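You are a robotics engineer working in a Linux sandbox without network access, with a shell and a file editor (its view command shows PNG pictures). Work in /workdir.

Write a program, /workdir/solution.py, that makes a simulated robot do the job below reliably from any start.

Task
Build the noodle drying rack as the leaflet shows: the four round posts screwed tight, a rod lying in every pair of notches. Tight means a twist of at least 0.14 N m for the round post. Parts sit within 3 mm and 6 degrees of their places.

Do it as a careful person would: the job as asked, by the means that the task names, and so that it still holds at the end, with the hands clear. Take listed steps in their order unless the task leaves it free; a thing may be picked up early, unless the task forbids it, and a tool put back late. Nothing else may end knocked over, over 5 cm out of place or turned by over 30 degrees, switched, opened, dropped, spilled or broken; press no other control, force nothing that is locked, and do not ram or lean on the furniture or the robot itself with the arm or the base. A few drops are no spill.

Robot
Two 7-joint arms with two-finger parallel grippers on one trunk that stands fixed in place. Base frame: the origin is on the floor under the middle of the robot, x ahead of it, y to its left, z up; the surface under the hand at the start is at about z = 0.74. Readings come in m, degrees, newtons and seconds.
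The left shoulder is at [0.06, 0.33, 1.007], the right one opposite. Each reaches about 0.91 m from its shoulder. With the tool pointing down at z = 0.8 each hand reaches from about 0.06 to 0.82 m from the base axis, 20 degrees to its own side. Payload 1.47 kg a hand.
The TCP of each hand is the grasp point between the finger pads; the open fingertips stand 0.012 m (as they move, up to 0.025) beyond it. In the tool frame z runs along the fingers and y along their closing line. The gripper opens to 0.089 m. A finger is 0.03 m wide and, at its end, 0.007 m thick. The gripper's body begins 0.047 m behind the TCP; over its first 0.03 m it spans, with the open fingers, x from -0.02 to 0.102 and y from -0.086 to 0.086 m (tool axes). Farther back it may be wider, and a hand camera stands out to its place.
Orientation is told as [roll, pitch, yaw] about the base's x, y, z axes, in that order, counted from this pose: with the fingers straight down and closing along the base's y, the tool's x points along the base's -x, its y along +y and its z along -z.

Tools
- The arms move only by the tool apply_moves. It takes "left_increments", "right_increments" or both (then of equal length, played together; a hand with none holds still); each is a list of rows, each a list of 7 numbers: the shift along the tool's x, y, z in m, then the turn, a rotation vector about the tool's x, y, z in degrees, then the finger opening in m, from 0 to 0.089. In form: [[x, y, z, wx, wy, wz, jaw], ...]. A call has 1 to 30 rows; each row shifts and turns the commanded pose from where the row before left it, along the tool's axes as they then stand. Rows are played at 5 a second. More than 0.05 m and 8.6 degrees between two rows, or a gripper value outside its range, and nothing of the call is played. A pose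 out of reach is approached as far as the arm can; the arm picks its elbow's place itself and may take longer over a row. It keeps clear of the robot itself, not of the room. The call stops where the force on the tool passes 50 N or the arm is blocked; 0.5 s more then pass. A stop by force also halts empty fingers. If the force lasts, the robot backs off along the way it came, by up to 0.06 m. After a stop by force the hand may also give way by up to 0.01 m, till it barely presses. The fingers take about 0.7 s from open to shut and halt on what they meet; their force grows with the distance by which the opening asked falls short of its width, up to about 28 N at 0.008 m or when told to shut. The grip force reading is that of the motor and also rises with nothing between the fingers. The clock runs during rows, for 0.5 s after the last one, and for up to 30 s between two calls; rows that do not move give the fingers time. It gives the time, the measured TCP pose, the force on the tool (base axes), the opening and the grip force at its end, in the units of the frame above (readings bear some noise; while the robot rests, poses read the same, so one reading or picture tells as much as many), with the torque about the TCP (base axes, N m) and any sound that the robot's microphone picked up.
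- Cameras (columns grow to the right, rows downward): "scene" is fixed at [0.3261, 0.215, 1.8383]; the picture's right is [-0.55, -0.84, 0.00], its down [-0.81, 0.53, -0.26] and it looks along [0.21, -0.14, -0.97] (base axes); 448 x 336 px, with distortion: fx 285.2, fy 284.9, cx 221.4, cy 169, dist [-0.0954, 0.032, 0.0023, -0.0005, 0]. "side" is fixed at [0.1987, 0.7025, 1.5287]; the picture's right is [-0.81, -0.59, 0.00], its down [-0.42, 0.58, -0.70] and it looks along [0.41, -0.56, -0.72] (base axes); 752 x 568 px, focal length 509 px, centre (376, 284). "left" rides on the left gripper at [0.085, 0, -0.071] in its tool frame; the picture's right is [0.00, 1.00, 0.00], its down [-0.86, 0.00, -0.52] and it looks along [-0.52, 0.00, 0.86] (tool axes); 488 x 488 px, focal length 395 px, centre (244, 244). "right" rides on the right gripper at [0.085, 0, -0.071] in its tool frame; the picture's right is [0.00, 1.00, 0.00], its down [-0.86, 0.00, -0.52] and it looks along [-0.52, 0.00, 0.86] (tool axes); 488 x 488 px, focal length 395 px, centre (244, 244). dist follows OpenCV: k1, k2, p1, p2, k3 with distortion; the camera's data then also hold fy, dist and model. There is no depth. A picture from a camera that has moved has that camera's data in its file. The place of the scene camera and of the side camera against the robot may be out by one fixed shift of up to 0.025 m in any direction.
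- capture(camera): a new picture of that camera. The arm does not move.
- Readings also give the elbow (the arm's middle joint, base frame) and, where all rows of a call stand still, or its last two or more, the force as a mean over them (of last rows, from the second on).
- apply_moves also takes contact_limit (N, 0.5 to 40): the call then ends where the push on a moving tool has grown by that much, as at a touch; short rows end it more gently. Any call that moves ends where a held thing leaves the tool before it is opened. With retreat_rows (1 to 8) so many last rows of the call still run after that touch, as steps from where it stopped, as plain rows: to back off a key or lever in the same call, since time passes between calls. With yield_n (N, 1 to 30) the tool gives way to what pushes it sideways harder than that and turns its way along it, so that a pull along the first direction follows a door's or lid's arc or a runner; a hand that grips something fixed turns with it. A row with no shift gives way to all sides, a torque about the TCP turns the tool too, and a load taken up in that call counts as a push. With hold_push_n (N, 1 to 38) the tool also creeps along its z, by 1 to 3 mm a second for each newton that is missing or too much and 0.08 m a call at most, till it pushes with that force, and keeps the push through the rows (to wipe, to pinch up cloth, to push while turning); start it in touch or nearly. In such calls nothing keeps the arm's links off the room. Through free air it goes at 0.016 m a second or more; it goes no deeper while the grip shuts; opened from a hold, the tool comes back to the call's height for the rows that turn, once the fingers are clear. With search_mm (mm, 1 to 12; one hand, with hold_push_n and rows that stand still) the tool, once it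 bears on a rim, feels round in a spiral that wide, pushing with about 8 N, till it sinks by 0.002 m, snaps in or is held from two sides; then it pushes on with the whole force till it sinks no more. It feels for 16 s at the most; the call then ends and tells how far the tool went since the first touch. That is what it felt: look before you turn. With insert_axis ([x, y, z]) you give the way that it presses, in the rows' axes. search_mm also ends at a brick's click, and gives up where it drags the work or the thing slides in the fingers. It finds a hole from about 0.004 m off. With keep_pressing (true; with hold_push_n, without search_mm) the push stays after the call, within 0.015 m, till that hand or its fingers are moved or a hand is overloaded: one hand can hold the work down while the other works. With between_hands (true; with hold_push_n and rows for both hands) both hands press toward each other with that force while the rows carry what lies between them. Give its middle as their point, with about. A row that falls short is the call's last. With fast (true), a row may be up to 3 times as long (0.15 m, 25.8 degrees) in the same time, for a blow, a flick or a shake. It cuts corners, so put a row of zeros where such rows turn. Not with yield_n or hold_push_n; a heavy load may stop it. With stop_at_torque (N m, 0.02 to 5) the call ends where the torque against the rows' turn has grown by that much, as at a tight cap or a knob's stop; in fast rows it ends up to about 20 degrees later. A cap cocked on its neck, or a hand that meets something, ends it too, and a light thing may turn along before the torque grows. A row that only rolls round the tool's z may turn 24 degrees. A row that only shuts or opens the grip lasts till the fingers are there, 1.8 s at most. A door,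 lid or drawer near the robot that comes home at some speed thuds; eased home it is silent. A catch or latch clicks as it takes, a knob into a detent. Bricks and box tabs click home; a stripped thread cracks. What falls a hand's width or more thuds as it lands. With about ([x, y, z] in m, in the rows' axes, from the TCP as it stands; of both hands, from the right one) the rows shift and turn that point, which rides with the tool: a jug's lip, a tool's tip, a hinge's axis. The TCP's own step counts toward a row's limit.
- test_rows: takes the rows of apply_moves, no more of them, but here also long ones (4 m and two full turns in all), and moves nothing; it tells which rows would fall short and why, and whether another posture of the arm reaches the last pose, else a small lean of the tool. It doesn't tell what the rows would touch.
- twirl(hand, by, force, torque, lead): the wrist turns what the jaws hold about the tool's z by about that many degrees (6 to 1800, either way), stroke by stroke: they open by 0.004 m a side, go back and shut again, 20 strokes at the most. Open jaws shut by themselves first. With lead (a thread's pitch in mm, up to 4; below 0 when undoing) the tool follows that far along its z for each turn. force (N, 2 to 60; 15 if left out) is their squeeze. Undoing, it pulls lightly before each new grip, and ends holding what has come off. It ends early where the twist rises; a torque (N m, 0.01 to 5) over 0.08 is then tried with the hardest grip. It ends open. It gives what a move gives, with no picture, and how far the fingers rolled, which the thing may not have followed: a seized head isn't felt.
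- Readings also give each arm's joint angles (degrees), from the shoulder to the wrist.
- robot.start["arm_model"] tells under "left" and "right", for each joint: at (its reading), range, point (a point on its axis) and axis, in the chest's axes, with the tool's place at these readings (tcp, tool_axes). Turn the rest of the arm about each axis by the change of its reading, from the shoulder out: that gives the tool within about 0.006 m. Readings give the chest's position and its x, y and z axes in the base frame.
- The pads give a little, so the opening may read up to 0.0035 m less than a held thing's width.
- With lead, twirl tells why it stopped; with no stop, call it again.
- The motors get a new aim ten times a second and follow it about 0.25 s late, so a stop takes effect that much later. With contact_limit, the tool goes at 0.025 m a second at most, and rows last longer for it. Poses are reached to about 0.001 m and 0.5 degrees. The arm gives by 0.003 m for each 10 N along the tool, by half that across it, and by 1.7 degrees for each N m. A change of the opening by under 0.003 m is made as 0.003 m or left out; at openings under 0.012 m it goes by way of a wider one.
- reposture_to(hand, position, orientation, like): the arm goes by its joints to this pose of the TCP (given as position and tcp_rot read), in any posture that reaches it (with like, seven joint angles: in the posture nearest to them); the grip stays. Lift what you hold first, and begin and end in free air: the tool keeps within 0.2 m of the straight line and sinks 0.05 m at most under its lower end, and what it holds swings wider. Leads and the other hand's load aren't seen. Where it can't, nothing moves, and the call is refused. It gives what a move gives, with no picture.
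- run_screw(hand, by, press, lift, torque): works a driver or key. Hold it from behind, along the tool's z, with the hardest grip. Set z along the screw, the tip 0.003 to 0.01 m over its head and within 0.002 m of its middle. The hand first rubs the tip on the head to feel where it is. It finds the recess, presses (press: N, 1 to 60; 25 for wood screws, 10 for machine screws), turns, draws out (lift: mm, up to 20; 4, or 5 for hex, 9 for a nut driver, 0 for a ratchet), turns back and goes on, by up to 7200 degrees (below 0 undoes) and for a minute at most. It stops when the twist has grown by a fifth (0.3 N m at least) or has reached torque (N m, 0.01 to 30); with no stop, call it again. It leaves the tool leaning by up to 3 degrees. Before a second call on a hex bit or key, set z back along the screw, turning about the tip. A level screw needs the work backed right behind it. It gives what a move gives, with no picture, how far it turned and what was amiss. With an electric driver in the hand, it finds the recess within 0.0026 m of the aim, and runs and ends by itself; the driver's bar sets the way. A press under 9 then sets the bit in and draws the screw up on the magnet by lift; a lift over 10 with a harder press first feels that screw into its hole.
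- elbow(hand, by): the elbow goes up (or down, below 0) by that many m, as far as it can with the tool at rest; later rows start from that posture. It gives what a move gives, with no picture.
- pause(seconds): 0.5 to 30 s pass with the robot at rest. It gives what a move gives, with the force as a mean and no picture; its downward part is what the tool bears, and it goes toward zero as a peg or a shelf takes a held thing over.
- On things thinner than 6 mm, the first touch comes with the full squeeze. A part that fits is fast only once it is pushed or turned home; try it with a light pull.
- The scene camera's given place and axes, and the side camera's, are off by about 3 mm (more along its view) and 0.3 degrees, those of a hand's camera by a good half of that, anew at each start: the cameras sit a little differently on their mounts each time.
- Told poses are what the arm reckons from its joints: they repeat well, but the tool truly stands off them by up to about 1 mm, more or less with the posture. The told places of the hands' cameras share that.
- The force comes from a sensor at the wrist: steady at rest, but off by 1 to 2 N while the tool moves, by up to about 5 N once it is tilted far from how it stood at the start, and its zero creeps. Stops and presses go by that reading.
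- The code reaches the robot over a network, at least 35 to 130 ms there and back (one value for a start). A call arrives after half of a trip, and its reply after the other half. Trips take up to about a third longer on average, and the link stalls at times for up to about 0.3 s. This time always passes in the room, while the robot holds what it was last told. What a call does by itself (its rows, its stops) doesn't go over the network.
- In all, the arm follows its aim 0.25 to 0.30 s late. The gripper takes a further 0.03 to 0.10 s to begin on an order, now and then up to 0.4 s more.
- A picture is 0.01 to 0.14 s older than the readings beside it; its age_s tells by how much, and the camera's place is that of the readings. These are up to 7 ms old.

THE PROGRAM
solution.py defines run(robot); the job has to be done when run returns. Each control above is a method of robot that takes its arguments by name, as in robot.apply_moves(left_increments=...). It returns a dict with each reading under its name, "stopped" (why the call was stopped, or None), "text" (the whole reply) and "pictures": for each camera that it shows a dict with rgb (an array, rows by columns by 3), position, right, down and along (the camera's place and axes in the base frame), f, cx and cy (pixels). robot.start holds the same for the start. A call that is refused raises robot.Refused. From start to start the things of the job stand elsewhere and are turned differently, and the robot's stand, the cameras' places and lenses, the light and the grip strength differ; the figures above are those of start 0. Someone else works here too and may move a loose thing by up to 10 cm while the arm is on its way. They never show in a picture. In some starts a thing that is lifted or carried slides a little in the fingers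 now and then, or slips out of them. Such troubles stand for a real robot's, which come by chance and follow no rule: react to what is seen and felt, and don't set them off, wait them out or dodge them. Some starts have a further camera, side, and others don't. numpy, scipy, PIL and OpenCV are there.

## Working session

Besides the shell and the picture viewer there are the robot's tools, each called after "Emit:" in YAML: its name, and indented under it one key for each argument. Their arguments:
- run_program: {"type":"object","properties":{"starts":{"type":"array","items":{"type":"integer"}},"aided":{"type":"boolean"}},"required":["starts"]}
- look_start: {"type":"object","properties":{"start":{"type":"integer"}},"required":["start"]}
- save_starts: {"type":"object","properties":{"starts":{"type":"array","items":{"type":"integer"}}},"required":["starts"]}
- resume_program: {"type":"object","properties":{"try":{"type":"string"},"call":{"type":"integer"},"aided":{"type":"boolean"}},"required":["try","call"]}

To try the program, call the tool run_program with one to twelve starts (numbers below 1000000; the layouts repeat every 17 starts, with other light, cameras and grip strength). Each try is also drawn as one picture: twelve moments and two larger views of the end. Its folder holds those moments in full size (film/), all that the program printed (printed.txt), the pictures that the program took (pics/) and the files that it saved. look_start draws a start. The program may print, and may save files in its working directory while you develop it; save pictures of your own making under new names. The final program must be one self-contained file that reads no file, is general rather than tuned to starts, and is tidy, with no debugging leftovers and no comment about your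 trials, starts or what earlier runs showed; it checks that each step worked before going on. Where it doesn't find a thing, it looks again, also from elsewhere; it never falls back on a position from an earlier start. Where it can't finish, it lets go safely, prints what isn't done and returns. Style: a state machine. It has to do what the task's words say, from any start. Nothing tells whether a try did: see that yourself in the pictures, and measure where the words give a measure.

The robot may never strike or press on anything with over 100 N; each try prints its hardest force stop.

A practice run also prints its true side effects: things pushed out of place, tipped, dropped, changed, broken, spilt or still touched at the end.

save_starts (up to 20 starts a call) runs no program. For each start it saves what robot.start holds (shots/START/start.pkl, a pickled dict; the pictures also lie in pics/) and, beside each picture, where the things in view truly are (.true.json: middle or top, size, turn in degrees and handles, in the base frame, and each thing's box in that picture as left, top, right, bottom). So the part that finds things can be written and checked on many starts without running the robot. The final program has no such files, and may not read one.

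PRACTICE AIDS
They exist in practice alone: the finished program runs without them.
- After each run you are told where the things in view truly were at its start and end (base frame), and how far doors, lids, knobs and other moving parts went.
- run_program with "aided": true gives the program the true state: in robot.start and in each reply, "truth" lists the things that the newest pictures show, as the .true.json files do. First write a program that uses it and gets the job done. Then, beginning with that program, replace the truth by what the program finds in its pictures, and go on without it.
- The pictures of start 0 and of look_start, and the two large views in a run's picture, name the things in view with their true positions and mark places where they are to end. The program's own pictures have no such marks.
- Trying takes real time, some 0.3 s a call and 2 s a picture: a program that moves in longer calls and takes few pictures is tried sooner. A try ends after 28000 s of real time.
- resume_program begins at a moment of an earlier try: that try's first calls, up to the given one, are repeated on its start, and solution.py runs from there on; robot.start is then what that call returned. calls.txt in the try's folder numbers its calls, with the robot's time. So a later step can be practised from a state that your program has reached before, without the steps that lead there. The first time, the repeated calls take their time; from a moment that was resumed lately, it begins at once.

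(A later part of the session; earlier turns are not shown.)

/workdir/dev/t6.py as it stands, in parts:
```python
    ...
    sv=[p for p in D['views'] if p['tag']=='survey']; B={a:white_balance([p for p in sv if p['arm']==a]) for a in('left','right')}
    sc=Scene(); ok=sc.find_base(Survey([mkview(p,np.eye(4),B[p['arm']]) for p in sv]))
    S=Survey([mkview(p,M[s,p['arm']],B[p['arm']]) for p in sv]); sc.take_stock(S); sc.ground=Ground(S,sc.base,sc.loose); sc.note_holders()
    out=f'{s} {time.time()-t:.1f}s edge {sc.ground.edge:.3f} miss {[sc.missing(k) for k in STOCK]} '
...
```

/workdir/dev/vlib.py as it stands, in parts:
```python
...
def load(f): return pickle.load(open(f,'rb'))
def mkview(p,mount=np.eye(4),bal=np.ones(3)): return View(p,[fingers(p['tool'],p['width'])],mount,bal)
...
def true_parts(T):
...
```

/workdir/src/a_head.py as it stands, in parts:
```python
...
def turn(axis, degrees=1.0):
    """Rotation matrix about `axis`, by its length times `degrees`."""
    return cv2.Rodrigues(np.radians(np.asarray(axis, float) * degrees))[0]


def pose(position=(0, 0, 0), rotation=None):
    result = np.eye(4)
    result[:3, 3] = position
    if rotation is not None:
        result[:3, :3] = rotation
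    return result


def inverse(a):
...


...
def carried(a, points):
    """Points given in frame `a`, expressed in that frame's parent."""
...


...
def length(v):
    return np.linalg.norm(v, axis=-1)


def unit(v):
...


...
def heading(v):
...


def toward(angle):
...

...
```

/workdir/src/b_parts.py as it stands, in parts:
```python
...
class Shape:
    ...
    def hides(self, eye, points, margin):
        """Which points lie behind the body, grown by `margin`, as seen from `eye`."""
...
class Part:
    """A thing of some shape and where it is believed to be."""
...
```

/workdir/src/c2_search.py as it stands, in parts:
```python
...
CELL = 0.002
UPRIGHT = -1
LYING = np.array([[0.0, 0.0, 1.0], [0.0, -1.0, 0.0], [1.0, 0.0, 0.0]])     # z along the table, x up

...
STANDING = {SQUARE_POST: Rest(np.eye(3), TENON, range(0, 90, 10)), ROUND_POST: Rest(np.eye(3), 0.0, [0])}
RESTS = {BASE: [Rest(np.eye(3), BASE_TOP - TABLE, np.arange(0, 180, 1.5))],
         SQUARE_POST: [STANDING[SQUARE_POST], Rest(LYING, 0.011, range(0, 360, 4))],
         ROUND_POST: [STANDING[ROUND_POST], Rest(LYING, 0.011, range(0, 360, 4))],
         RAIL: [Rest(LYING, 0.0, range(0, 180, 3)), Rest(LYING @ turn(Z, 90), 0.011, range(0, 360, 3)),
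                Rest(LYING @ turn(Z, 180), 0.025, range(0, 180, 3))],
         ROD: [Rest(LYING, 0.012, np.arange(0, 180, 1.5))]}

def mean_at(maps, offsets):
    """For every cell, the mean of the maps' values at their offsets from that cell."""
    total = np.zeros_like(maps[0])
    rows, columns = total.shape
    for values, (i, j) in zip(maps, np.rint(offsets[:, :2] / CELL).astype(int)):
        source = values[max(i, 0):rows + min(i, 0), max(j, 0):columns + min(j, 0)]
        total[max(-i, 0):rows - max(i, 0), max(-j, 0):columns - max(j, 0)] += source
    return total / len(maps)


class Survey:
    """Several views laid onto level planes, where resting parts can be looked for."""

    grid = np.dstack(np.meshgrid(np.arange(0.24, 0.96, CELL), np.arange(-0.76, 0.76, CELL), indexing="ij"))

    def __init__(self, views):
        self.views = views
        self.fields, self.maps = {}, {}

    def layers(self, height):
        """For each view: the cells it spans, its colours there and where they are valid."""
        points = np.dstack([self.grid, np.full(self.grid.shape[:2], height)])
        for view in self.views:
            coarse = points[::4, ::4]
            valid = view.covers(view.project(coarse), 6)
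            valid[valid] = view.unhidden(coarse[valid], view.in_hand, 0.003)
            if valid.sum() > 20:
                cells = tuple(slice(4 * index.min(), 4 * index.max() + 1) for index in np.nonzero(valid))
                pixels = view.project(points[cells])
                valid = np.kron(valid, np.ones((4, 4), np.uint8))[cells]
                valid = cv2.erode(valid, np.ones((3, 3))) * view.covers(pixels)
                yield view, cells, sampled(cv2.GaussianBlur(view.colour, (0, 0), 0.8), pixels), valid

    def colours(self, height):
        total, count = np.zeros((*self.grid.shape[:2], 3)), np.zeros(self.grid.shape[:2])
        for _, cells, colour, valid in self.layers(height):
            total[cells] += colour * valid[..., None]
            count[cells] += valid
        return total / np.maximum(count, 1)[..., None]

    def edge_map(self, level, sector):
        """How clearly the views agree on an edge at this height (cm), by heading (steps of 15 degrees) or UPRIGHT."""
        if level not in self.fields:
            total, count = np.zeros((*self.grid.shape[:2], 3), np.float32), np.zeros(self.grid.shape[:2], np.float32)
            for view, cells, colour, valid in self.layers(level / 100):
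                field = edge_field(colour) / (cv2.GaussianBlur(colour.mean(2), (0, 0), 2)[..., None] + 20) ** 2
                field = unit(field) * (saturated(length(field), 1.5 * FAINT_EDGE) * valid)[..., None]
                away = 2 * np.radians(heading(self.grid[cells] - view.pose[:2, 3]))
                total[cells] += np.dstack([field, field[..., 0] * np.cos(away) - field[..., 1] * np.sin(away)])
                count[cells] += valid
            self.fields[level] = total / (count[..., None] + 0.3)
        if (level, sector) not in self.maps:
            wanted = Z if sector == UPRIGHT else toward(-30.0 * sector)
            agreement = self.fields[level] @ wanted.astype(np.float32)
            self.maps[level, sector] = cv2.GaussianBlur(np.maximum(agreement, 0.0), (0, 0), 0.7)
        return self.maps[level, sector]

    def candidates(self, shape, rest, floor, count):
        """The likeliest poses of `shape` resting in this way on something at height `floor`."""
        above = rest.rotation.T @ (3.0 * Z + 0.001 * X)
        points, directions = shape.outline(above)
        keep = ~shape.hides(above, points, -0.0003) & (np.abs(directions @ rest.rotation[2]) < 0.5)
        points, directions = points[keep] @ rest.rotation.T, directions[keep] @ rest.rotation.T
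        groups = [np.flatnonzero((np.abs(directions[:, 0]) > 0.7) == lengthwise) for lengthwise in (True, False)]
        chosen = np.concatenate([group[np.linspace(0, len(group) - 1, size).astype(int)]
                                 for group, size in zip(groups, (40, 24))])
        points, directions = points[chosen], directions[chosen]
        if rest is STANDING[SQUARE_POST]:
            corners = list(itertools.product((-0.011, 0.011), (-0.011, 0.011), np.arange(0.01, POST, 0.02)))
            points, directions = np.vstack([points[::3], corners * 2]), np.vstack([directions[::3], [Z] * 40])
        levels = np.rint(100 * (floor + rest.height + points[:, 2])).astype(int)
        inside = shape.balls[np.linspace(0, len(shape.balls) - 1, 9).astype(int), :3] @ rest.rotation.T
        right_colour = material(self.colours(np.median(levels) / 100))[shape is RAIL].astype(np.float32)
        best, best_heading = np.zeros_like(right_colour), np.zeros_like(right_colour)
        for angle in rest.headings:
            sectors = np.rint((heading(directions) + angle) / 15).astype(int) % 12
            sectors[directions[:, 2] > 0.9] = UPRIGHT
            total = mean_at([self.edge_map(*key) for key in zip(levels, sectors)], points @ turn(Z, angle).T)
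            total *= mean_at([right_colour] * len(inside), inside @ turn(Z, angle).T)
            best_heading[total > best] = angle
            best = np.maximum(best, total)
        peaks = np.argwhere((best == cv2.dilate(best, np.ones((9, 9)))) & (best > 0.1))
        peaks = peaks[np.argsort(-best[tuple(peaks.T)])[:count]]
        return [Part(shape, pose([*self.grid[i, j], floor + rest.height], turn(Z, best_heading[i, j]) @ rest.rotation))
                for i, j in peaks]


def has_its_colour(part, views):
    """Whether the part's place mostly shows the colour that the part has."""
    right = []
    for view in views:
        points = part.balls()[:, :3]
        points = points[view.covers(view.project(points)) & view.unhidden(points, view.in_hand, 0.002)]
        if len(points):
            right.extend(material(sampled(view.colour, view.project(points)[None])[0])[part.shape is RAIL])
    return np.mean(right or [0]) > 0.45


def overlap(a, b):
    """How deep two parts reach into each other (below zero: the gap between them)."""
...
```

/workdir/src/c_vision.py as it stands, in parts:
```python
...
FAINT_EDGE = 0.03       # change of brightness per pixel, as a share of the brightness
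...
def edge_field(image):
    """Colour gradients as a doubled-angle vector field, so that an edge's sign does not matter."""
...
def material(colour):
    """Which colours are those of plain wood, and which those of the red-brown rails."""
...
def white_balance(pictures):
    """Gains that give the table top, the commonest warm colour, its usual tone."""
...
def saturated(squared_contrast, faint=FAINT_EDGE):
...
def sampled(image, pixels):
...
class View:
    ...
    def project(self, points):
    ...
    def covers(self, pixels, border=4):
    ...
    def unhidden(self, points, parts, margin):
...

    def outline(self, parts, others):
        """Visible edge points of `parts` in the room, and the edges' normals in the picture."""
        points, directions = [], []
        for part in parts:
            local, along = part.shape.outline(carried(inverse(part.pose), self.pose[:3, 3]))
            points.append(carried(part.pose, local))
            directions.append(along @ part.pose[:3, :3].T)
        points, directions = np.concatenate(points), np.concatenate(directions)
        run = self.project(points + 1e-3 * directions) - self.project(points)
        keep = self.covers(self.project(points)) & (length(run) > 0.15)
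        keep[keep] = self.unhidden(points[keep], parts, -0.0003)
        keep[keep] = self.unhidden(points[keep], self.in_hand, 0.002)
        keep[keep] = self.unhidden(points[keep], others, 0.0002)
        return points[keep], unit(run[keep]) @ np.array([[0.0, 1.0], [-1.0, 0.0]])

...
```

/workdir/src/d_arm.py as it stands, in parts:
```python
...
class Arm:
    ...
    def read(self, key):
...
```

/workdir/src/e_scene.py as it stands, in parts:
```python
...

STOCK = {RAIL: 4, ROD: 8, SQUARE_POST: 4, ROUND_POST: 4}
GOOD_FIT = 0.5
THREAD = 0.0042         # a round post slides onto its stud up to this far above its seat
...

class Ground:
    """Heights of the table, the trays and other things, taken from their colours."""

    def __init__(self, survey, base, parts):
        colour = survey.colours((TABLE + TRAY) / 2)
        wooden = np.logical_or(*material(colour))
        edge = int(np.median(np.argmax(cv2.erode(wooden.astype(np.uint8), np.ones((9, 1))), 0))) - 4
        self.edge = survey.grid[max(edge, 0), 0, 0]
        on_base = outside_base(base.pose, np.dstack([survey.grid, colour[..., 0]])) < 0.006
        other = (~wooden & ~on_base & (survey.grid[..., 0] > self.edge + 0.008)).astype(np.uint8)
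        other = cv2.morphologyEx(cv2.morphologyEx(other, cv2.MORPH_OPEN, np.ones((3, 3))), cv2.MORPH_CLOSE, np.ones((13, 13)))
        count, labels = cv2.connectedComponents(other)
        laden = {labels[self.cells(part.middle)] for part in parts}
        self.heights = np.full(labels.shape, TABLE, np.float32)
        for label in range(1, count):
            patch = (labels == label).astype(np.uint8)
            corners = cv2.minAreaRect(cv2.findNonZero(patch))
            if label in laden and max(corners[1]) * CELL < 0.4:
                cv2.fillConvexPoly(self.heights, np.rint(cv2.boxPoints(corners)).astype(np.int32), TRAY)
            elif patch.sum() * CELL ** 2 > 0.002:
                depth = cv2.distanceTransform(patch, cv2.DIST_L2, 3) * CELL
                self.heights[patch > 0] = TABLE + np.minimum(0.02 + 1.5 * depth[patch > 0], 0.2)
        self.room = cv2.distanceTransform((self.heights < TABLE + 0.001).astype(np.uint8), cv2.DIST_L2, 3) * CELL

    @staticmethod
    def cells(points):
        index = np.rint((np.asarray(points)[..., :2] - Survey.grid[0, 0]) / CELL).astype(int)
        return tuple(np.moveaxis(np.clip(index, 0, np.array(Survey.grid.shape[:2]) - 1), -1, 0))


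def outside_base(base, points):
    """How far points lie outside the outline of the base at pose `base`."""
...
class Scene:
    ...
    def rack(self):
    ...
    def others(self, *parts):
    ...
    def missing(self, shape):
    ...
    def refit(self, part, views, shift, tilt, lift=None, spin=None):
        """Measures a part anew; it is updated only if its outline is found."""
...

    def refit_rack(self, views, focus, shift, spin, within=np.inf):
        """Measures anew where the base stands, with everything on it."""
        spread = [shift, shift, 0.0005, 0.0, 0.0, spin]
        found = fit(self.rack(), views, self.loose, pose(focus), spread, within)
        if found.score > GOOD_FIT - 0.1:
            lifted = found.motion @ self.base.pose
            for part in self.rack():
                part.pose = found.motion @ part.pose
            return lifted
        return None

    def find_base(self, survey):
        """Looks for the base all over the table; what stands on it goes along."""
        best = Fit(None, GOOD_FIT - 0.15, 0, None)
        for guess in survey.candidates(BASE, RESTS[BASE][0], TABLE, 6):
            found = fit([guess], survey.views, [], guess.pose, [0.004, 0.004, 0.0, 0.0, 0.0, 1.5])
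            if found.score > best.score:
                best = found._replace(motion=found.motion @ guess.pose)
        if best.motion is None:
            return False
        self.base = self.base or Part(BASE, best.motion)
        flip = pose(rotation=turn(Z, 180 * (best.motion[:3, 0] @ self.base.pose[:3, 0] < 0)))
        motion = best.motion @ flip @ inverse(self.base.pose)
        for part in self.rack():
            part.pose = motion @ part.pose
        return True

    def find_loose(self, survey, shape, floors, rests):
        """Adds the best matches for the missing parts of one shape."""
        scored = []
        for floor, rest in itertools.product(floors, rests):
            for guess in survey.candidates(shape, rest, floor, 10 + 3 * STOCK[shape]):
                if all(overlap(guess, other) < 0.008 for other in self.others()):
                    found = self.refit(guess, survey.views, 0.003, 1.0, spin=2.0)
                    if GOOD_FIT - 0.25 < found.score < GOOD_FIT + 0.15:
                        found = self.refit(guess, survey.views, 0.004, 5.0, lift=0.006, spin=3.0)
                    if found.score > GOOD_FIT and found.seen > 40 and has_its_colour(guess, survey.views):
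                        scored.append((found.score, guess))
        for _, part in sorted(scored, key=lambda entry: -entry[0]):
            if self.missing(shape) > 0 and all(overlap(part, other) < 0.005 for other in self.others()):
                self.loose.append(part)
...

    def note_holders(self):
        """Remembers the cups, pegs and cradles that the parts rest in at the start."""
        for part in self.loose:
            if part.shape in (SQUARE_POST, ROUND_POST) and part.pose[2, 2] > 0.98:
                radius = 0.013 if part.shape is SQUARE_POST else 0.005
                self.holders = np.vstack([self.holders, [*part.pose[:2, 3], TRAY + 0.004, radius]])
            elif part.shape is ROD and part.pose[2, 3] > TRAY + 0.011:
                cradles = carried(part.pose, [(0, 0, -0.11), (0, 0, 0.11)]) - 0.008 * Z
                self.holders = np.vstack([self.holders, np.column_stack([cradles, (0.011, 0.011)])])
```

```bash
cd /workdir; python3 - <<'E'
s=open('src/c2_search.py').read()
old=s[s.index("class Survey:"):s.index("def has_its_colour")]
new='''class Survey:
    """Several views laid onto level planes, to look for resting parts where none of the `known` ones is."""

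    grid = np.dstack(np.meshgrid(np.arange(0.24, 0.96, CELL), np.arange(-0.76, 0.76, CELL), indexing="ij"))

    def __init__(self, views, known=()):
        self.views = views
        self.unexplained = [1 - view.silhouette(known) for view in views]
        self.levels, self.maps = {}, {}

    def layers(self, height):
        """For each view: the cells it spans, its colours there and where they count."""
        points = np.dstack([self.grid, np.full(self.grid.shape[:2], height)])
        for view, unexplained in zip(self.views, self.unexplained):
            coarse = points[::4, ::4]
            valid = view.covers(view.project(coarse), 6)
            valid[valid] = view.unhidden(coarse[valid], view.in_hand, 0.003)
            if valid.sum() > 20:
                cells = tuple(slice(4 * index.min(), 4 * index.max() + 1) for index in np.nonzero(valid))
                pixels = view.project(points[cells])
                valid = np.kron(valid, np.ones((4, 4), np.uint8))[cells]
                valid = cv2.erode(valid, np.ones((3, 3))) * view.covers(pixels) * sampled(unexplained, pixels)
                yield view, cells, sampled(cv2.GaussianBlur(view.colour, (0, 0), 0.8), pixels), valid

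    def colours(self, height):
        total, count = np.zeros((*self.grid.shape[:2], 3)), np.zeros(self.grid.shape[:2])
        for _, cells, colour, valid in self.layers(height):
            total[cells] += colour * valid[..., None]
            count[cells] += valid
        return total / np.maximum(count, 1)[..., None]

    def evidence(self, level, kind):
        """How well the views agree at a height (cm) on one of the FEATURES or on a level edge's heading."""
        if level not in self.levels:
            total, count = np.zeros((*self.grid.shape[:2], 5), np.float32), np.zeros(self.grid.shape[:2], np.float32)
            for view, cells, colour, valid in self.layers(level / 100):
                field = edge_field(colour) / (cv2.GaussianBlur(colour.mean(2), (0, 0), 2)[..., None] + 20) ** 2
                field = unit(field) * saturated(length(field), 1.5 * FAINT_EDGE)[..., None]
                away = 2 * np.radians(heading(self.grid[cells] - view.pose[:2, 3]))
                upright = field[..., 0] * np.cos(away) - field[..., 1] * np.sin(away)
                total[cells] += np.dstack([upright, *material(colour), field]) * valid[..., None]
                count[cells] += valid
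            self.levels[level] = total / (count[..., None] + 0.3)
        if (level, kind) not in self.maps:
            weights = np.eye(5)[FEATURES.index(kind)] if kind in FEATURES else np.array([0, 0, 0, *toward(-2 * kind)[:2]])
            agreement = np.maximum(self.levels[level] @ weights.astype(np.float32), 0.0)
            self.maps[level, kind] = cv2.GaussianBlur(agreement, (0, 0), 0.7)
        return self.maps[level, kind]

    def support(self, points, kinds, height):
        """For a part's origin over every cell, the mean evidence at its `points`."""
        maps = [self.evidence(round(100 * (height + point[2])), kind) for point, kind in zip(points, kinds)]
        return mean_at(maps, points)

    def candidates(self, shape, rest, floor, count):
        """The likeliest poses of `shape` resting in this way on something at height `floor`."""
        above = rest.rotation.T @ (3.0 * Z + 0.001 * X)
        points, directions = shape.outline(above)
        keep = ~shape.hides(above, points, -0.0003) & (np.abs(directions @ rest.rotation[2]) < 0.5)
        points, directions = points[keep] @ rest.rotation.T, directions[keep] @ rest.rotation.T
        groups = [np.flatnonzero((np.abs(directions[:, 0]) > 0.7) == lengthwise) for lengthwise in (True, False)]
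        chosen = np.concatenate([spread_out(group, size) for group, size in zip(groups, (40, 24))])
        corners = np.array(list(itertools.product((-0.011, 0.011), (-0.011, 0.011), np.arange(0.01, POST, 0.02))))
        inside = spread_out(shape.balls[shape.balls[:, 3] > 0.005, :3], 9) @ rest.rotation.T
        height = floor + rest.height
        best, best_heading = np.zeros((2, *self.grid.shape[:2]), np.float32)
        for angle in rest.headings:
            headings = 15 * (np.rint((heading(directions[chosen]) + angle) / 15).astype(int) % 12)
            total = self.support(points[chosen] @ turn(Z, angle).T, headings, height)
            if rest is STANDING[SQUARE_POST]:
                total = 0.35 * total + self.support(corners @ turn(Z, angle).T, itertools.repeat("upright"), height)
            total *= self.support(inside @ turn(Z, angle).T, itertools.repeat(FEATURES[1 + (shape is RAIL)]), height)
            best_heading[total > best] = angle
            best = np.maximum(best, total)
        peaks = np.argwhere((best == cv2.dilate(best, np.ones((9, 9)))) & (best > 0.08))
        peaks = peaks[np.argsort(-best[tuple(peaks.T)])[:count]]
        return [Part(shape, pose([*self.grid[i, j], height], turn(Z, best_heading[i, j]) @ rest.rotation))
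                for i, j in peaks]


'''
s=s.replace(old,new)
s=s.replace("UPRIGHT = -1\n",'FEATURES = ("upright", "wood", "red wood")\n')
s=s.replace('''def mean_at(''','''def spread_out(items, count):
    return items[np.linspace(0, len(items) - 1, count).astype(int)]


def mean_at(''')
open('src/c2_search.py','w').write(s)
s=open('src/c_vision.py').read()
s=s.replace('''    def outline(self, parts, others):''','''    def silhouette(self, parts):
        """A mask of the pixels that show `parts`, with their rims."""
        mask = np.zeros(self.light.shape, np.uint8)
        for part in parts:
            balls = part.balls()
            depths = carried(inverse(self.pose), balls[:, :3])[:, 2]
            for pixel, radius, depth in zip(self.project(balls[:, :3]), balls[:, 3], depths):
                if depth > 0.05:
                    cv2.circle(mask, np.rint(pixel).astype(int).tolist(), int(self.focal * (radius + 0.002) / depth + 1.5), 1, -1)
        return mask

    def outline(self, parts, others):''')
open('src/c_vision.py','w').write(s)
E
cat > dev/t7.py <<'E'
exec(open('/workdir/dev/vlib.py').read())
M=load('dev/mounts.pkl'); ims=[]
for s in [int(a) for a in sys.argv[1:]]:
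    D=load(f'runs/015_start{s}/data.pkl'); P0=true_parts(D['truth']); t=time.time()
    sv=[p for p in D['views'] if p['tag']=='survey']; B={a:white_balance([p for p in sv if p['arm']==a]) for a in('left','right')}
    V=[mkview(p,M[s,p['arm']],B[p['arm']]) for p in sv]; known=[]
    for shape in (RAIL,ROD,ROUND_POST,SQUARE_POST):
        t=time.time(); S=Survey(V,known)
        C=S.candidates(shape,RESTS[shape][0],TRAY-0.001,22)
        known+=[p for p in P0 if p.shape is shape]
        print(s,shape.name,len(C),'%.1fs'%(time.time()-t),' '.join( '%.0f'%(min(length(p.middle-o.middle) for o in P0 if o.shape is shape)*1000) for p in C))
E
python3 dev/t7.py 1 2 4 5 7 9 10 14 15 16 | grep post
```

```text
1 round post 22 2.6s 1 1 1 1 58 898 846 144 527 125 841 896 137 870 882 86 99 51 160 138 176 566
1 square post 22 3.6s 1 601 6 6 538 180 1 876 875 546 591 960 970 15 934 559 178 171 902 571 180 822
2 round post 22 2.6s 2 1 1 1 898 844 54 908 880 839 13 147 160 57 896 424 176 54 818 862 861 94
2 square post 22 3.3s 2 2 2 1 874 604 175 889 873 934 859 962 117 906 543 156 822 605 180 173 167 559
4 round post 22 2.6s 1 1 1 1 800 790 792 455 293 334 409 596 322 781 578 468 441 285 326 338 92 68
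4 square post 22 3.4s 1 1 1 2 401 353 289 326 174 471 323 164 434 485 250 501 53 256 432 36 291 297
5 round post 22 2.5s 1 1 2 2 669 916 897 878 177 59 58 82 163 938 903 351 152 481 453 338 88 90
5 square post 22 3.3s 1 2 2 2 31 30 29 31 609 631 471 30 40 39 528 43 498 33 46 521 823 30
7 round post 22 2.5s 2 1 1 1 799 53 49 441 794 584 206 54 577 565 53 390 376 395 797 457 59 797
7 square post 22 3.2s 1 1 1 1 422 425 417 484 374 384 284 403 397 209 298 227 417 140 157 131 448 373
9 round post 22 2.4s 2 2 2 2 444 152 618 834 281 889 835 807 874 802 184 257 888 855 832 856 860 378
9 square post 22 3.2s 4 2 2 2 92 884 865 874 907 892 879 113 188 528 73 716 142 58 831 334 162 19
10 round post 22 2.6s 3 1 1 1 809 792 804 801 848 824 803 371 407 192 820 267 166 54 292 827 870 54
10 square post 22 3.4s 1 1 1 1 198 468 211 457 189 841 173 870 817 291 811 206 27 190 805 174 314 818
14 round post 22 2.5s 3 2 3 809 1 801 794 804 164 803 54 827 872 820 186 817 826 266 448 434 373 219
14 square post 22 3.3s 1 1 555 1 2 198 463 712 465 213 820 512 558 872 481 182 199 524 837 347 489 13
15 round post 22 2.4s 3 2 1 2 172 832 815 872 495 856 51 53 49 649 65 155 893 812 444 175 852 52
15 square post 22 3.2s 2 2 1 1 764 223 187 176 10 128 210 194 160 139 183 195 171 249 143 262 133 741
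16 round post 22 2.4s 2 2 2 2 56 906 13 842 880 178 166 841 160 54 147 54 821 610 819 94 54 399
16 square post 22 3.1s 1 4 3 1 872 181 873 934 958 911 900 196 156 175 105 820 209 831 236 166 539 135
```

```bash
cd /workdir; python3 - <<'E'
s=open('src/e_scene.py').read()
s=s.replace("STOCK = {RAIL: 4, ROD: 8, SQUARE_POST: 4, ROUND_POST: 4}\nGOOD_FIT = 0.5","STOCK = {RAIL: 4, ROD: 8, ROUND_POST: 4, SQUARE_POST: 4}\nGOOD_FIT = 0.45")
old=s[s.index("class Ground:"):s.index("    @staticmethod")]
new='''class Ground:
    """Heights of the table, the trays and other things, taken from their colours."""

    def __init__(self, views, base, parts):
        colour = Survey(views, parts).colours((TABLE + TRAY) / 2)
        wooden = np.logical_or(*material(colour)).astype(np.uint8)
        edge = int(np.median(np.argmax(cv2.erode(wooden, np.ones((9, 1))), 0))) - 4
        self.edge = Survey.grid[max(edge, 0), 0, 0]
        on_base = outside_base(base.pose, np.dstack([Survey.grid, wooden])) < 0.006
        other = ((wooden == 0) & ~on_base & (Survey.grid[..., 0] > self.edge + 0.004)).astype(np.uint8)
        other = cv2.morphologyEx(other, cv2.MORPH_CLOSE, np.ones((3, 3)))
        count, labels = cv2.connectedComponents(cv2.morphologyEx(other, cv2.MORPH_OPEN, np.ones((21, 21))))
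        laden = {labels[self.cells(part.middle)] for part in parts}
        self.heights = np.full(labels.shape, TABLE, np.float32)
        for label in range(1, count):
            patch = (labels == label).astype(np.uint8)
            corners = cv2.minAreaRect(cv2.findNonZero(patch))
            if label in laden:
                cv2.fillConvexPoly(self.heights, np.rint(cv2.boxPoints(corners)).astype(np.int32), TRAY)
            else:
                patch = cv2.morphologyEx(cv2.dilate(patch, np.ones((31, 31))) * other, cv2.MORPH_CLOSE, np.ones((13, 13)))
                depth = cv2.distanceTransform(patch, cv2.DIST_L2, 3) * CELL
                patch = (patch > 0) & (self.heights == TABLE)
                self.heights[patch] = TABLE + np.minimum(0.02 + 1.5 * depth[patch], 0.2)
        self.room = cv2.distanceTransform((self.heights < TABLE + 0.001).astype(np.uint8), cv2.DIST_L2, 3) * CELL

'''
s=s.replace(old,new)
old=s[s.index("    def refit_rack("):s.index("    def note_holders(")]
new='''    def refit_rack(self, views, focus, shift, spin, within=np.inf):
        """Measures anew where the base stands, with everything on it; tells whether it was seen."""
        found = fit(self.rack(), views, self.loose, pose(focus), [shift, shift, 0.0005, 0.0, 0.0, spin], within)
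        if found.score > GOOD_FIT - 0.1:
            self.move_rack(found.motion)
        return found.score > GOOD_FIT - 0.1

    def move_rack(self, motion):
        for part in self.rack():
            part.pose = motion @ part.pose

    def find_base(self, views):
        """Looks for the base all over the table; what stands on it goes along."""
        best = Fit(None, GOOD_FIT - 0.1, 0, None)
        for guess in Survey(views).candidates(BASE, RESTS[BASE][0], TABLE, 6):
            found = fit([guess], views, [], guess.pose, [0.004, 0.004, 0.0, 0.0, 0.0, 1.5])
            if found.score > best.score:
                best = found._replace(motion=found.motion @ guess.pose)
        if best.motion is None:
            return False
        self.base = self.base or Part(BASE, best.motion)
        flip = pose(rotation=turn(Z, 180 * (best.motion[:3, 0] @ self.base.pose[:3, 0] < 0)))
        self.move_rack(best.motion @ flip @ inverse(self.base.pose))
        return True

    def find_loose(self, views, shape, floors, rests):
        """Adds the best matches for the missing parts of one shape."""
        survey, scored = Survey(views, self.others(self.base)), []
        for floor, rest in itertools.product(floors, rests):
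            for guess in survey.candidates(shape, rest, floor, 4 + 3 * self.missing(shape)):
                if all(overlap(guess, other) < 0.008 for other in self.others()):
                    found = self.refit(guess, views, 0.003, 1.0, spin=2.0)
                    if GOOD_FIT - 0.25 < found.score < GOOD_FIT + 0.15:
                        found = self.refit(guess, views, 0.004, 5.0, lift=0.006, spin=3.0)
                    if found.score > GOOD_FIT and found.seen > 40 and has_its_colour(guess, views):
                        scored.append((found.score, guess))
        for _, part in sorted(scored, key=lambda entry: -entry[0]):
            if self.missing(shape) > 0 and all(overlap(part, other) < 0.005 for other in self.others()):
                self.loose.append(part)

    def take_stock(self, views):
        """Keeps the loose parts that are still in place and looks for the others, in likely places first."""
        for part in list(self.loose):
            found = self.refit(part, views, 0.002, 1.5)
            if found.score <= GOOD_FIT or not has_its_colour(part, views):
                self.loose.remove(part)
        on_rack = sorted({round(slot.part.balls()[:, 2].max() + 0.004, 2) for slot in self.slots
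                          if slot.part and slot.shape in (RAIL, ROD)})
        for floors, count in (([TRAY - 0.001], 1), ([TRAY - 0.004, BASE_TOP] + on_rack, None)):
            for shape in STOCK:
                if self.missing(shape) > 0:
                    self.find_loose(views, shape, floors, RESTS[shape][:count])

'''
s=s.replace(old,new)
open('src/e_scene.py','w').write(s)
s=open('dev/t6.py').read()
s=s.replace("sc.find_base(Survey([mkview(p,np.eye(4),B[p['arm']]) for p in sv]))","sc.find_base([mkview(p,np.eye(4),B[p['arm']]) for p in sv])")
s=s.replace("sc.take_stock(S); sc.ground=Ground(S,sc.base,sc.loose)","sc.take_stock(S.views); sc.ground=Ground(S.views,sc.base,sc.loose)")
open('dev/t6.py','w').write(s)
E
python3 dev/t6.py 1 2 4 5 7 9 10 14 15 16
```

```text
1 36.9s edge 0.446 miss [0, 0, 0, 0] bas:1/74 rai:1/80 rai:1/78 rai:1/78 rod:1/83 rod:1/82 rod:1/81 rod:1/80 rod:1/80 rod:1/78 rod:1/76 rod:32/73 rou:1/81 rou:1/81 rou:1/79 rou:1/81 squ:1/74 squ:2/68 squ:2/60 squ:532/49 rai:2/76 
2 24.0s edge 0.446 miss [0, 0, 0, 0] bas:4/66 rai:1/77 rai:1/75 rai:1/75 rai:1/74 rod:2/70 rod:2/68 rod:2/68 rod:1/65 rod:2/64 rod:2/62 rod:2/62 rod:31/60 rou:1/80 rou:1/76 rou:1/76 rou:1/77 squ:2/73 squ:3/72 squ:2/68 squ:2/67 
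4 23.8s edge 0.298 miss [0, 0, 0, 0] bas:2/77 rai:1/74 rai:1/74 rai:1/74 rai:1/72 rod:2/71 rod:1/69 rod:31/67 rod:2/67 rod:1/67 rod:1/65 rod:11/58 rod:11/55 rou:1/80 rou:1/80 rou:1/78 rou:1/72 squ:1/64 squ:1/63 squ:2/63 squ:1/62 
5 44.5s edge 0.346 miss [0, 0, 0, 0] bas:3/64 rai:1/75 rai:0/74 rai:1/74 rod:0/65 rod:0/60 rod:0/60 rod:32/59 rod:1/58 rod:0/58 rod:1/58 rou:1/82 rou:1/79 rou:1/79 rou:1/76 squ:1/68 squ:1/68 squ:1/66 squ:1/69 rai:2/77 rod:1/56 
7 23.3s edge 0.396 miss [0, 0, 0, 0] bas:3/76 rai:1/76 rai:1/74 rai:1/73 rai:1/72 rod:0/67 rod:1/66 rod:1/62 rod:1/62 rod:0/61 rod:0/61 rod:1/60 rod:32/59 rou:2/78 rou:2/77 rou:2/77 rou:1/76 squ:2/68 squ:1/67 squ:1/66 squ:1/61 
9 24.0s edge 0.446 miss [0, 0, 0, 0] bas:2/55 rai:3/80 rai:3/79 rai:2/76 rai:1/76 rod:1/66 rod:1/65 rod:1/60 rod:1/59 rod:1/59 rod:1/56 rod:1/54 rod:32/51 rou:2/84 rou:3/86 rou:2/80 rou:3/79 squ:2/75 squ:3/71 squ:2/72 squ:3/64 
10 24.4s edge 0.446 miss [0, 0, 0, 0] bas:1/60 rai:2/76 rai:1/75 rai:2/74 rai:2/69 rod:1/61 rod:1/59 rod:2/57 rod:1/57 rod:33/56 rod:1/56 rod:1/52 rod:1/50 rou:1/79 rou:1/77 rou:2/73 rou:1/72 squ:2/73 squ:2/68 squ:1/62 squ:1/62 
14 24.5s edge 0.446 miss [0, 0, 0, 0] bas:2/67 rai:2/76 rai:3/76 rai:2/75 rai:2/64 rod:1/75 rod:1/73 rod:1/73 rod:1/72 rod:1/68 rod:1/67 rod:1/67 rod:33/61 rou:2/84 rou:2/80 rou:2/67 rou:2/66 squ:2/67 squ:3/66 squ:2/62 squ:2/62 
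15 26.2s edge 0.396 miss [0, 0, 0, 0] bas:1/59 rai:1/66 rai:1/65 rai:1/64 rai:1/64 rod:1/64 rod:1/64 rod:1/62 rod:1/60 rod:1/60 rod:1/59 rod:1/58 rod:63/55 rou:1/70 rou:1/69 rou:1/64 rou:2/59 squ:1/56 squ:2/55 squ:1/56 squ:2/55 
16 23.3s edge 0.446 miss [0, 0, 0, 0] bas:2/65 rai:2/81 rai:2/81 rai:2/79 rai:2/78 rod:1/77 rod:2/77 rod:1/76 rod:1/73 rod:1/73 rod:1/72 rod:1/71 rod:33/70 rou:1/85 rou:1/85 rou:2/84 rou:1/82 squ:1/73 squ:1/72 squ:1/70 squ:2/70 
```

View /workdir/v/a.png

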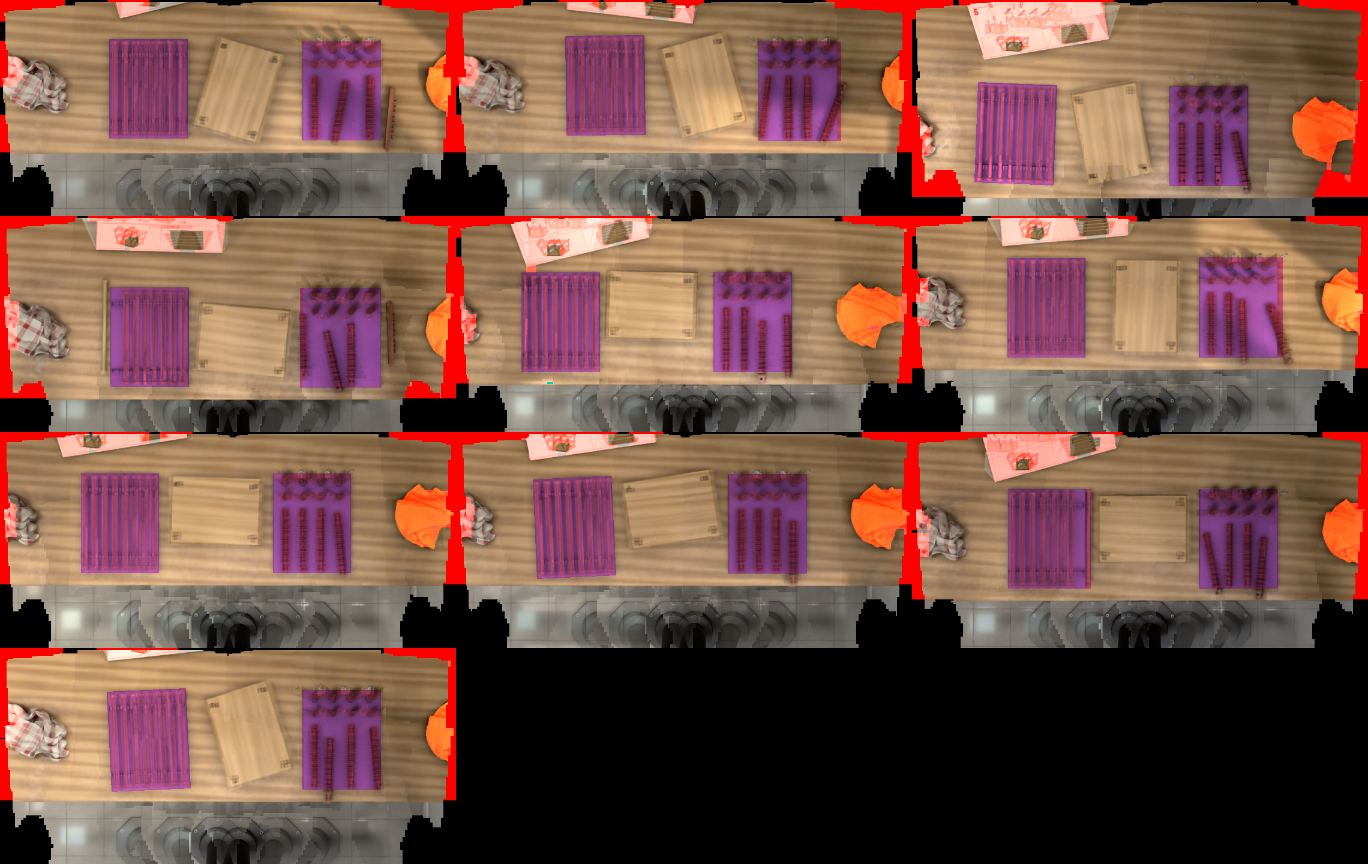

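```bash
cd /workdir; cat dev/e9.py; cat dev/e8.py | head -50; cat dev/xlib.py; ls runs/015_start1 runs/015_start1/pics | head -30; cat summ.txt | grep -i "base" | head -20; df -h /workdir | tail -1
```

```text
def run(robot):
    x=X(robot)
    log=open('log.txt','w')
    def P(*a): print(*a,file=log,flush=True)
    def say(h):
        L=x.last; b=[t for t in L.get('truth',[]) if 'base' in t['name']]
        P(L['time_s'],L[h+'_position'],L[h+'_tcp_rot'],'F',L[h+'_ft_force'],'T',L[h+'_ft_torque'],'w',L[h+'_width'],[round(a) for a in L[h+'_joint angles']],(L['stopped'] or '')[:50],[(t['centre'],t['yaw']) for t in b],[l for l in L['text'].split('\n') if not l.startswith(('left','right','chest','time_s','stopped','truth'))])
    x.say=say
    T=robot.start['truth']
    b=[t for t in T if 'base' in t['name']][0]; sq=max([t for t in T if 'square' in t['name']],key=lambda t:t['centre'][1])
    a=np.radians(b['yaw']); ex=np.array([np.cos(a),np.sin(a),0]); ey=np.array([-ex[1],ex[0],0]); c=np.array(b['centre']); c[2]=0
    hole=c-0.125*ex-0.085*ey; p=np.array(sq['centre']); p[2]=0; Z=lambda z:np.array([0,0,z])
    x.go('left',([0.35,0.45,1.15],down(90)))
    x.go('right',([0.5,-0.35,1.1],down(-90)),([0.55,-0.3,1.05],down(-180,15)),(p+Z(0.93),None),jaw=0.045,still=2)
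    for k in range(3): x.go('right',(p+Z(0.93),down(-180,15)),still=1)
    x.go('right',(p+Z(0.86),down(-180,15)),step=0.02,still=1); x.grip('right',0.0)
    x.go('right',(p+Z(0.90),None),step=0.02,still=1)
    D=down(-180+b['yaw'],15)
    x.go('right',(p+[0,0.1,0.91],None),(hole+Z(0.91),D),still=2)
    for k in range(3): x.go('right',(hole+Z(0.89),D),still=1)
    x.go('right',(hole+Z(0.858),D),step=0.003,contact_limit=4)
    if x.pose('right')[0][2]>0.868:
        ax=x.pose('right')[1].T@[0,0,-1]
        x.last=robot.apply_moves(right_increments=[[0,0,0,0,0,0,0]]*5,hold_push_n=8,search_mm=4,insert_axis=[float(v) for v in ax]); say('right')
    x.grip('right',0.04)
    q=x.pose('right')[0]; q[2]=0.93; x.go('right',(q,None),(q,down(-180+b['yaw'])))
    q[2]=0.84; x.go('right',(q,down(-180+b['yaw'])),step=0.02,still=1); x.grip('right',0.0)
    yaw=-180+b['yaw']
    P('translate -x')
    for k in range(4):
        q=q+[-0.01,0,0]; x.go('right',(q,down(yaw)),step=0.005)
    P('rotate about centre')
    cc=c+[-0.04,0,0]
    for k in range(9):
        r=Rot.from_euler('z',-5,degrees=True).as_matrix(); q=cc+r@(q-cc); yaw-=5
        x.go('right',(q,down(yaw)),step=0.005,ang=2)
    P('translate -x')
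    for k in range(4):
        q=q+[-0.01,0,0]; x.go('right',(q,down(yaw)),step=0.005)
    x.grip('right',0.045); x.go('right',(q+Z(0.15),None))
def run(robot):
    x=X(robot); x.jaw['right']=0.0
    log=open('log.txt','w')
    def P(*a): print(*a,file=log,flush=True)
    def say(h):
        L=x.last; P(L['time_s'],L[h+'_position'],L[h+'_tcp_rot'],'F',L[h+'_ft_force'],'T',L[h+'_ft_torque'],'w',L[h+'_width'],L[h+'_grip_force'],(L['stopped'] or '')[:70],[l for l in L['text'].split('\n') if not l.startswith(('left','right','chest','time_s','stopped'))])
    x.say=say
    cur=[x.pose('right')]
    def goto(ways,**kw):
        rows=[]; p,R=cur[0]
        for q,Q,j in ways:
            d=np.round(R.T@(q-p),4); w=np.round(Rot.from_matrix(R.T@Q).as_rotvec(degrees=True),1)
            rows.append([*map(float,d),*map(float,w),j]); p,R=p+R@d,R@Rot.from_rotvec(w,degrees=True).as_matrix()
        x.last=robot.apply_moves(right_increments=rows,**kw); say('right')
        cur[0]=x.pose('right') if x.last['stopped'] else (p,R)
    c=np.array([0.6231,-0.0886,0.9788])
    goto([(c,down(-127,25),0.036)]*2)
    c=np.array([0.6231,-0.0886,0.968])
    for tilt in (25,0):
        goto([(c,down(-127,t),0.036) for t in np.linspace(25,tilt,8)])
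        goto([(c,down(a,tilt),0.036) for a in np.linspace(-127,-100,6)])
        goto([(c,down(-100,tilt),0.0)]*3)
        P('tighten',tilt)
        a=-100
        for k in range(10):
            a-=2; goto([(c,down(a,tilt),0.0)])
        P('rest')
        for k in range(3): goto([(c,down(a,tilt),0.0)]*5)
        P('undo')
        for k in range(10):
            a+=2; goto([(c,down(a,tilt),0.0)])
        P('tighten again')
        for k in range(14):
            a-=2; goto([(c,down(a,tilt),0.0)])
        goto([(c,down(a,tilt),0.036)]*2)
    for tq in (0.2,0.25,0.3,0.4):
        x.last=robot.twirl(hand='right',by=90,lead=1.0,torque=tq); say('right')
    x.snap('right','end')
import numpy as np, cv2, pickle, time
from scipy.spatial.transform import Rotation as Rot
R0=np.diag([-1.,1.,-1.])
def rot_of(rpy): return Rot.from_euler('xyz',rpy,degrees=True).as_matrix()@R0
def down(yaw,pitch=0,roll=0): return rot_of([roll,pitch,yaw])
class X:
    def __init__(s,robot):
        s.r=robot; s.last=robot.start; s.jaw={h:min(0.089,robot.start[h+'_width']) for h in('left','right')}; s.n=0
    def pose(s,h): return np.array(s.last[h+'_position']),rot_of(s.last[h+'_tcp_rot'])
    def rows(s,h,way,step=0.045,ang=8.0):
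        p,R=s.pose(h); rows=[]
        for q,Q in way:
            q=np.array(q,float); Q=R if Q is None else Q
            rv=Rot.from_matrix(R.T@Q).as_rotvec(degrees=True)
            n=max(1,int(np.ceil(max(np.linalg.norm(q-p)/step,np.linalg.norm(rv)/ang))))
            for i in range(n):
                Ri=R@Rot.from_rotvec(rv*i/n,degrees=True).as_matrix()
                rows.append([*map(float,Ri.T@(q-p)/n),*map(float,rv/n),s.jaw[h]])
            p,R=q,Q
        return rows
    def go(s,h,*way,jaw=None,step=0.045,ang=8.0,still=0,**kw):
        if jaw is not None: s.jaw[h]=jaw
        rows=s.rows(h,way,step,ang)+[[0,0,0,0,0,0,s.jaw[h]]]*still
        for i in range(0,len(rows),30):
            s.last=s.r.apply_moves(**{h+'_increments':rows[i:i+30]},**kw)
            if s.last['stopped']: break
        s.say(h); return s.last
    def grip(s,h,w,n=1):
        s.jaw[h]=w; s.last=s.r.apply_moves(**{h+'_increments':[[0,0,0,0,0,0,w]]*n}); s.say(h); return s.last
    def say(s,h):
        L=s.last; print(h,L['time_s'],L[h+'_position'],L[h+'_tcp_rot'],'F',L[h+'_ft_force'],'T',L[h+'_ft_torque'],'w',L[h+'_width'],L[h+'_grip_force'],'q',[round(a) for a in L[h+'_joint angles']],L['stopped'] or '')
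    def snap(s,cam,name):
        r=s.r.capture(camera=cam); p=r['pictures'][cam]
        d=dict(p); d['read']={k:v for k,v in s.last.items() if k!='pictures'}; d['truth']=r.get('truth')
        pickle.dump(d,open(f'{name}.pkl','wb')); return p
    def call(s,name,h,**kw):
        s.last=getattr(s.r,name)(**kw); s.say(h)
        print('    >',name,kw,[l for l in s.last['text'].split('\n') if not l.startswith(('left_','right_','chest','time_s'))]); return s.last
    def extra(s): print('    >',[l for l in s.last['text'].split('\n') if not l.startswith(('left_','right_','chest','time_s'))])
    def truth(s,name):
        r=s.r.capture(camera='scene'); L=[t for t in r['truth'] if name in t['name']]
        for t in L: print('    T',t['name'],t['centre'],t['yaw'],t['tilt'])
        return L
runs/015_start1:
calls.txt
data.pkl
film
film.png
pics
printed.txt
solution.py

runs/015_start1/pics:
000_left.json
000_left.png
000_right.json
000_right.png
000_scene.json
000_scene.png
000_side.json
000_side.png
007_left.json
007_left.png
009_left.json
009_left.png
012_left.json
012_left.png
014_left.json
014_left.png
016_left.json
016_left.png
019_left.json
019_left.png
    noodle rack base [0.558, 0.048, 0.753] [0.3, 0.22, 0.026] -99.0 [0.74, 0.766] {}
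    noodle rack base [0.656, -0.035, 0.753] [0.3, 0.22, 0.026] 164.0 [0.74, 0.766] {}
    noodle rack base [0.672, -0.064, 0.753] [0.3, 0.22, 0.026] -165.0 [0.74, 0.766] {}
    noodle rack base [0.578, -0.02, 0.753] [0.3, 0.22, 0.026] -91.0 [0.74, 0.766] {}
    noodle rack base [0.517, 0.093, 0.753] [0.3, 0.22, 0.026] 11.0 [0.74, 0.766] {}
    noodle rack base [0.547, -0.049, 0.753] [0.3, 0.22, 0.026] -95.0 [0.74, 0.766] {}
    noodle rack base [0.594, 0.092, 0.753] [0.3, 0.22, 0.026] -85.0 [0.74, 0.766] {}
    noodle rack base [0.659, 0.108, 0.753] [0.3, 0.22, 0.026] -91.0 [0.74, 0.766] {}
    noodle rack base [0.66, 0.092, 0.753] [0.3, 0.22, 0.026] -80.0 [0.74, 0.766] {}
    noodle rack base [0.658, -0.021, 0.753] [0.3, 0.22, 0.026] -1.0 [0.74, 0.766] {}
    noodle rack base [0.693, 0.041, 0.753] [0.3, 0.22, 0.026] -92.0 [0.74, 0.766] {}
    noodle rack base [0.632, 0.043, 0.753] [0.3, 0.22, 0.026] -74.0 [0.74, 0.766] {}
    noodle rack base [0.63, -0.016, 0.753] [0.3, 0.22, 0.026] -96.0 [0.74, 0.766] {}
    noodle rack base [0.519, 0.071, 0.753] [0.3, 0.22, 0.026] -91.0 [0.74, 0.766] {}
    noodle rack base [0.699, 0.039, 0.753] [0.3, 0.22, 0.026] -81.0 [0.74, 0.766] {}
    noodle rack base [0.635, -0.01, 0.753] [0.3, 0.22, 0.026] -90.0 [0.74, 0.766] {}
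    noodle rack base [0.671, -0.069, 0.753] [0.3, 0.22, 0.026] -163.0 [0.74, 0.766] {}
/dev/vda        252G  2.0G   80G   3% /
```

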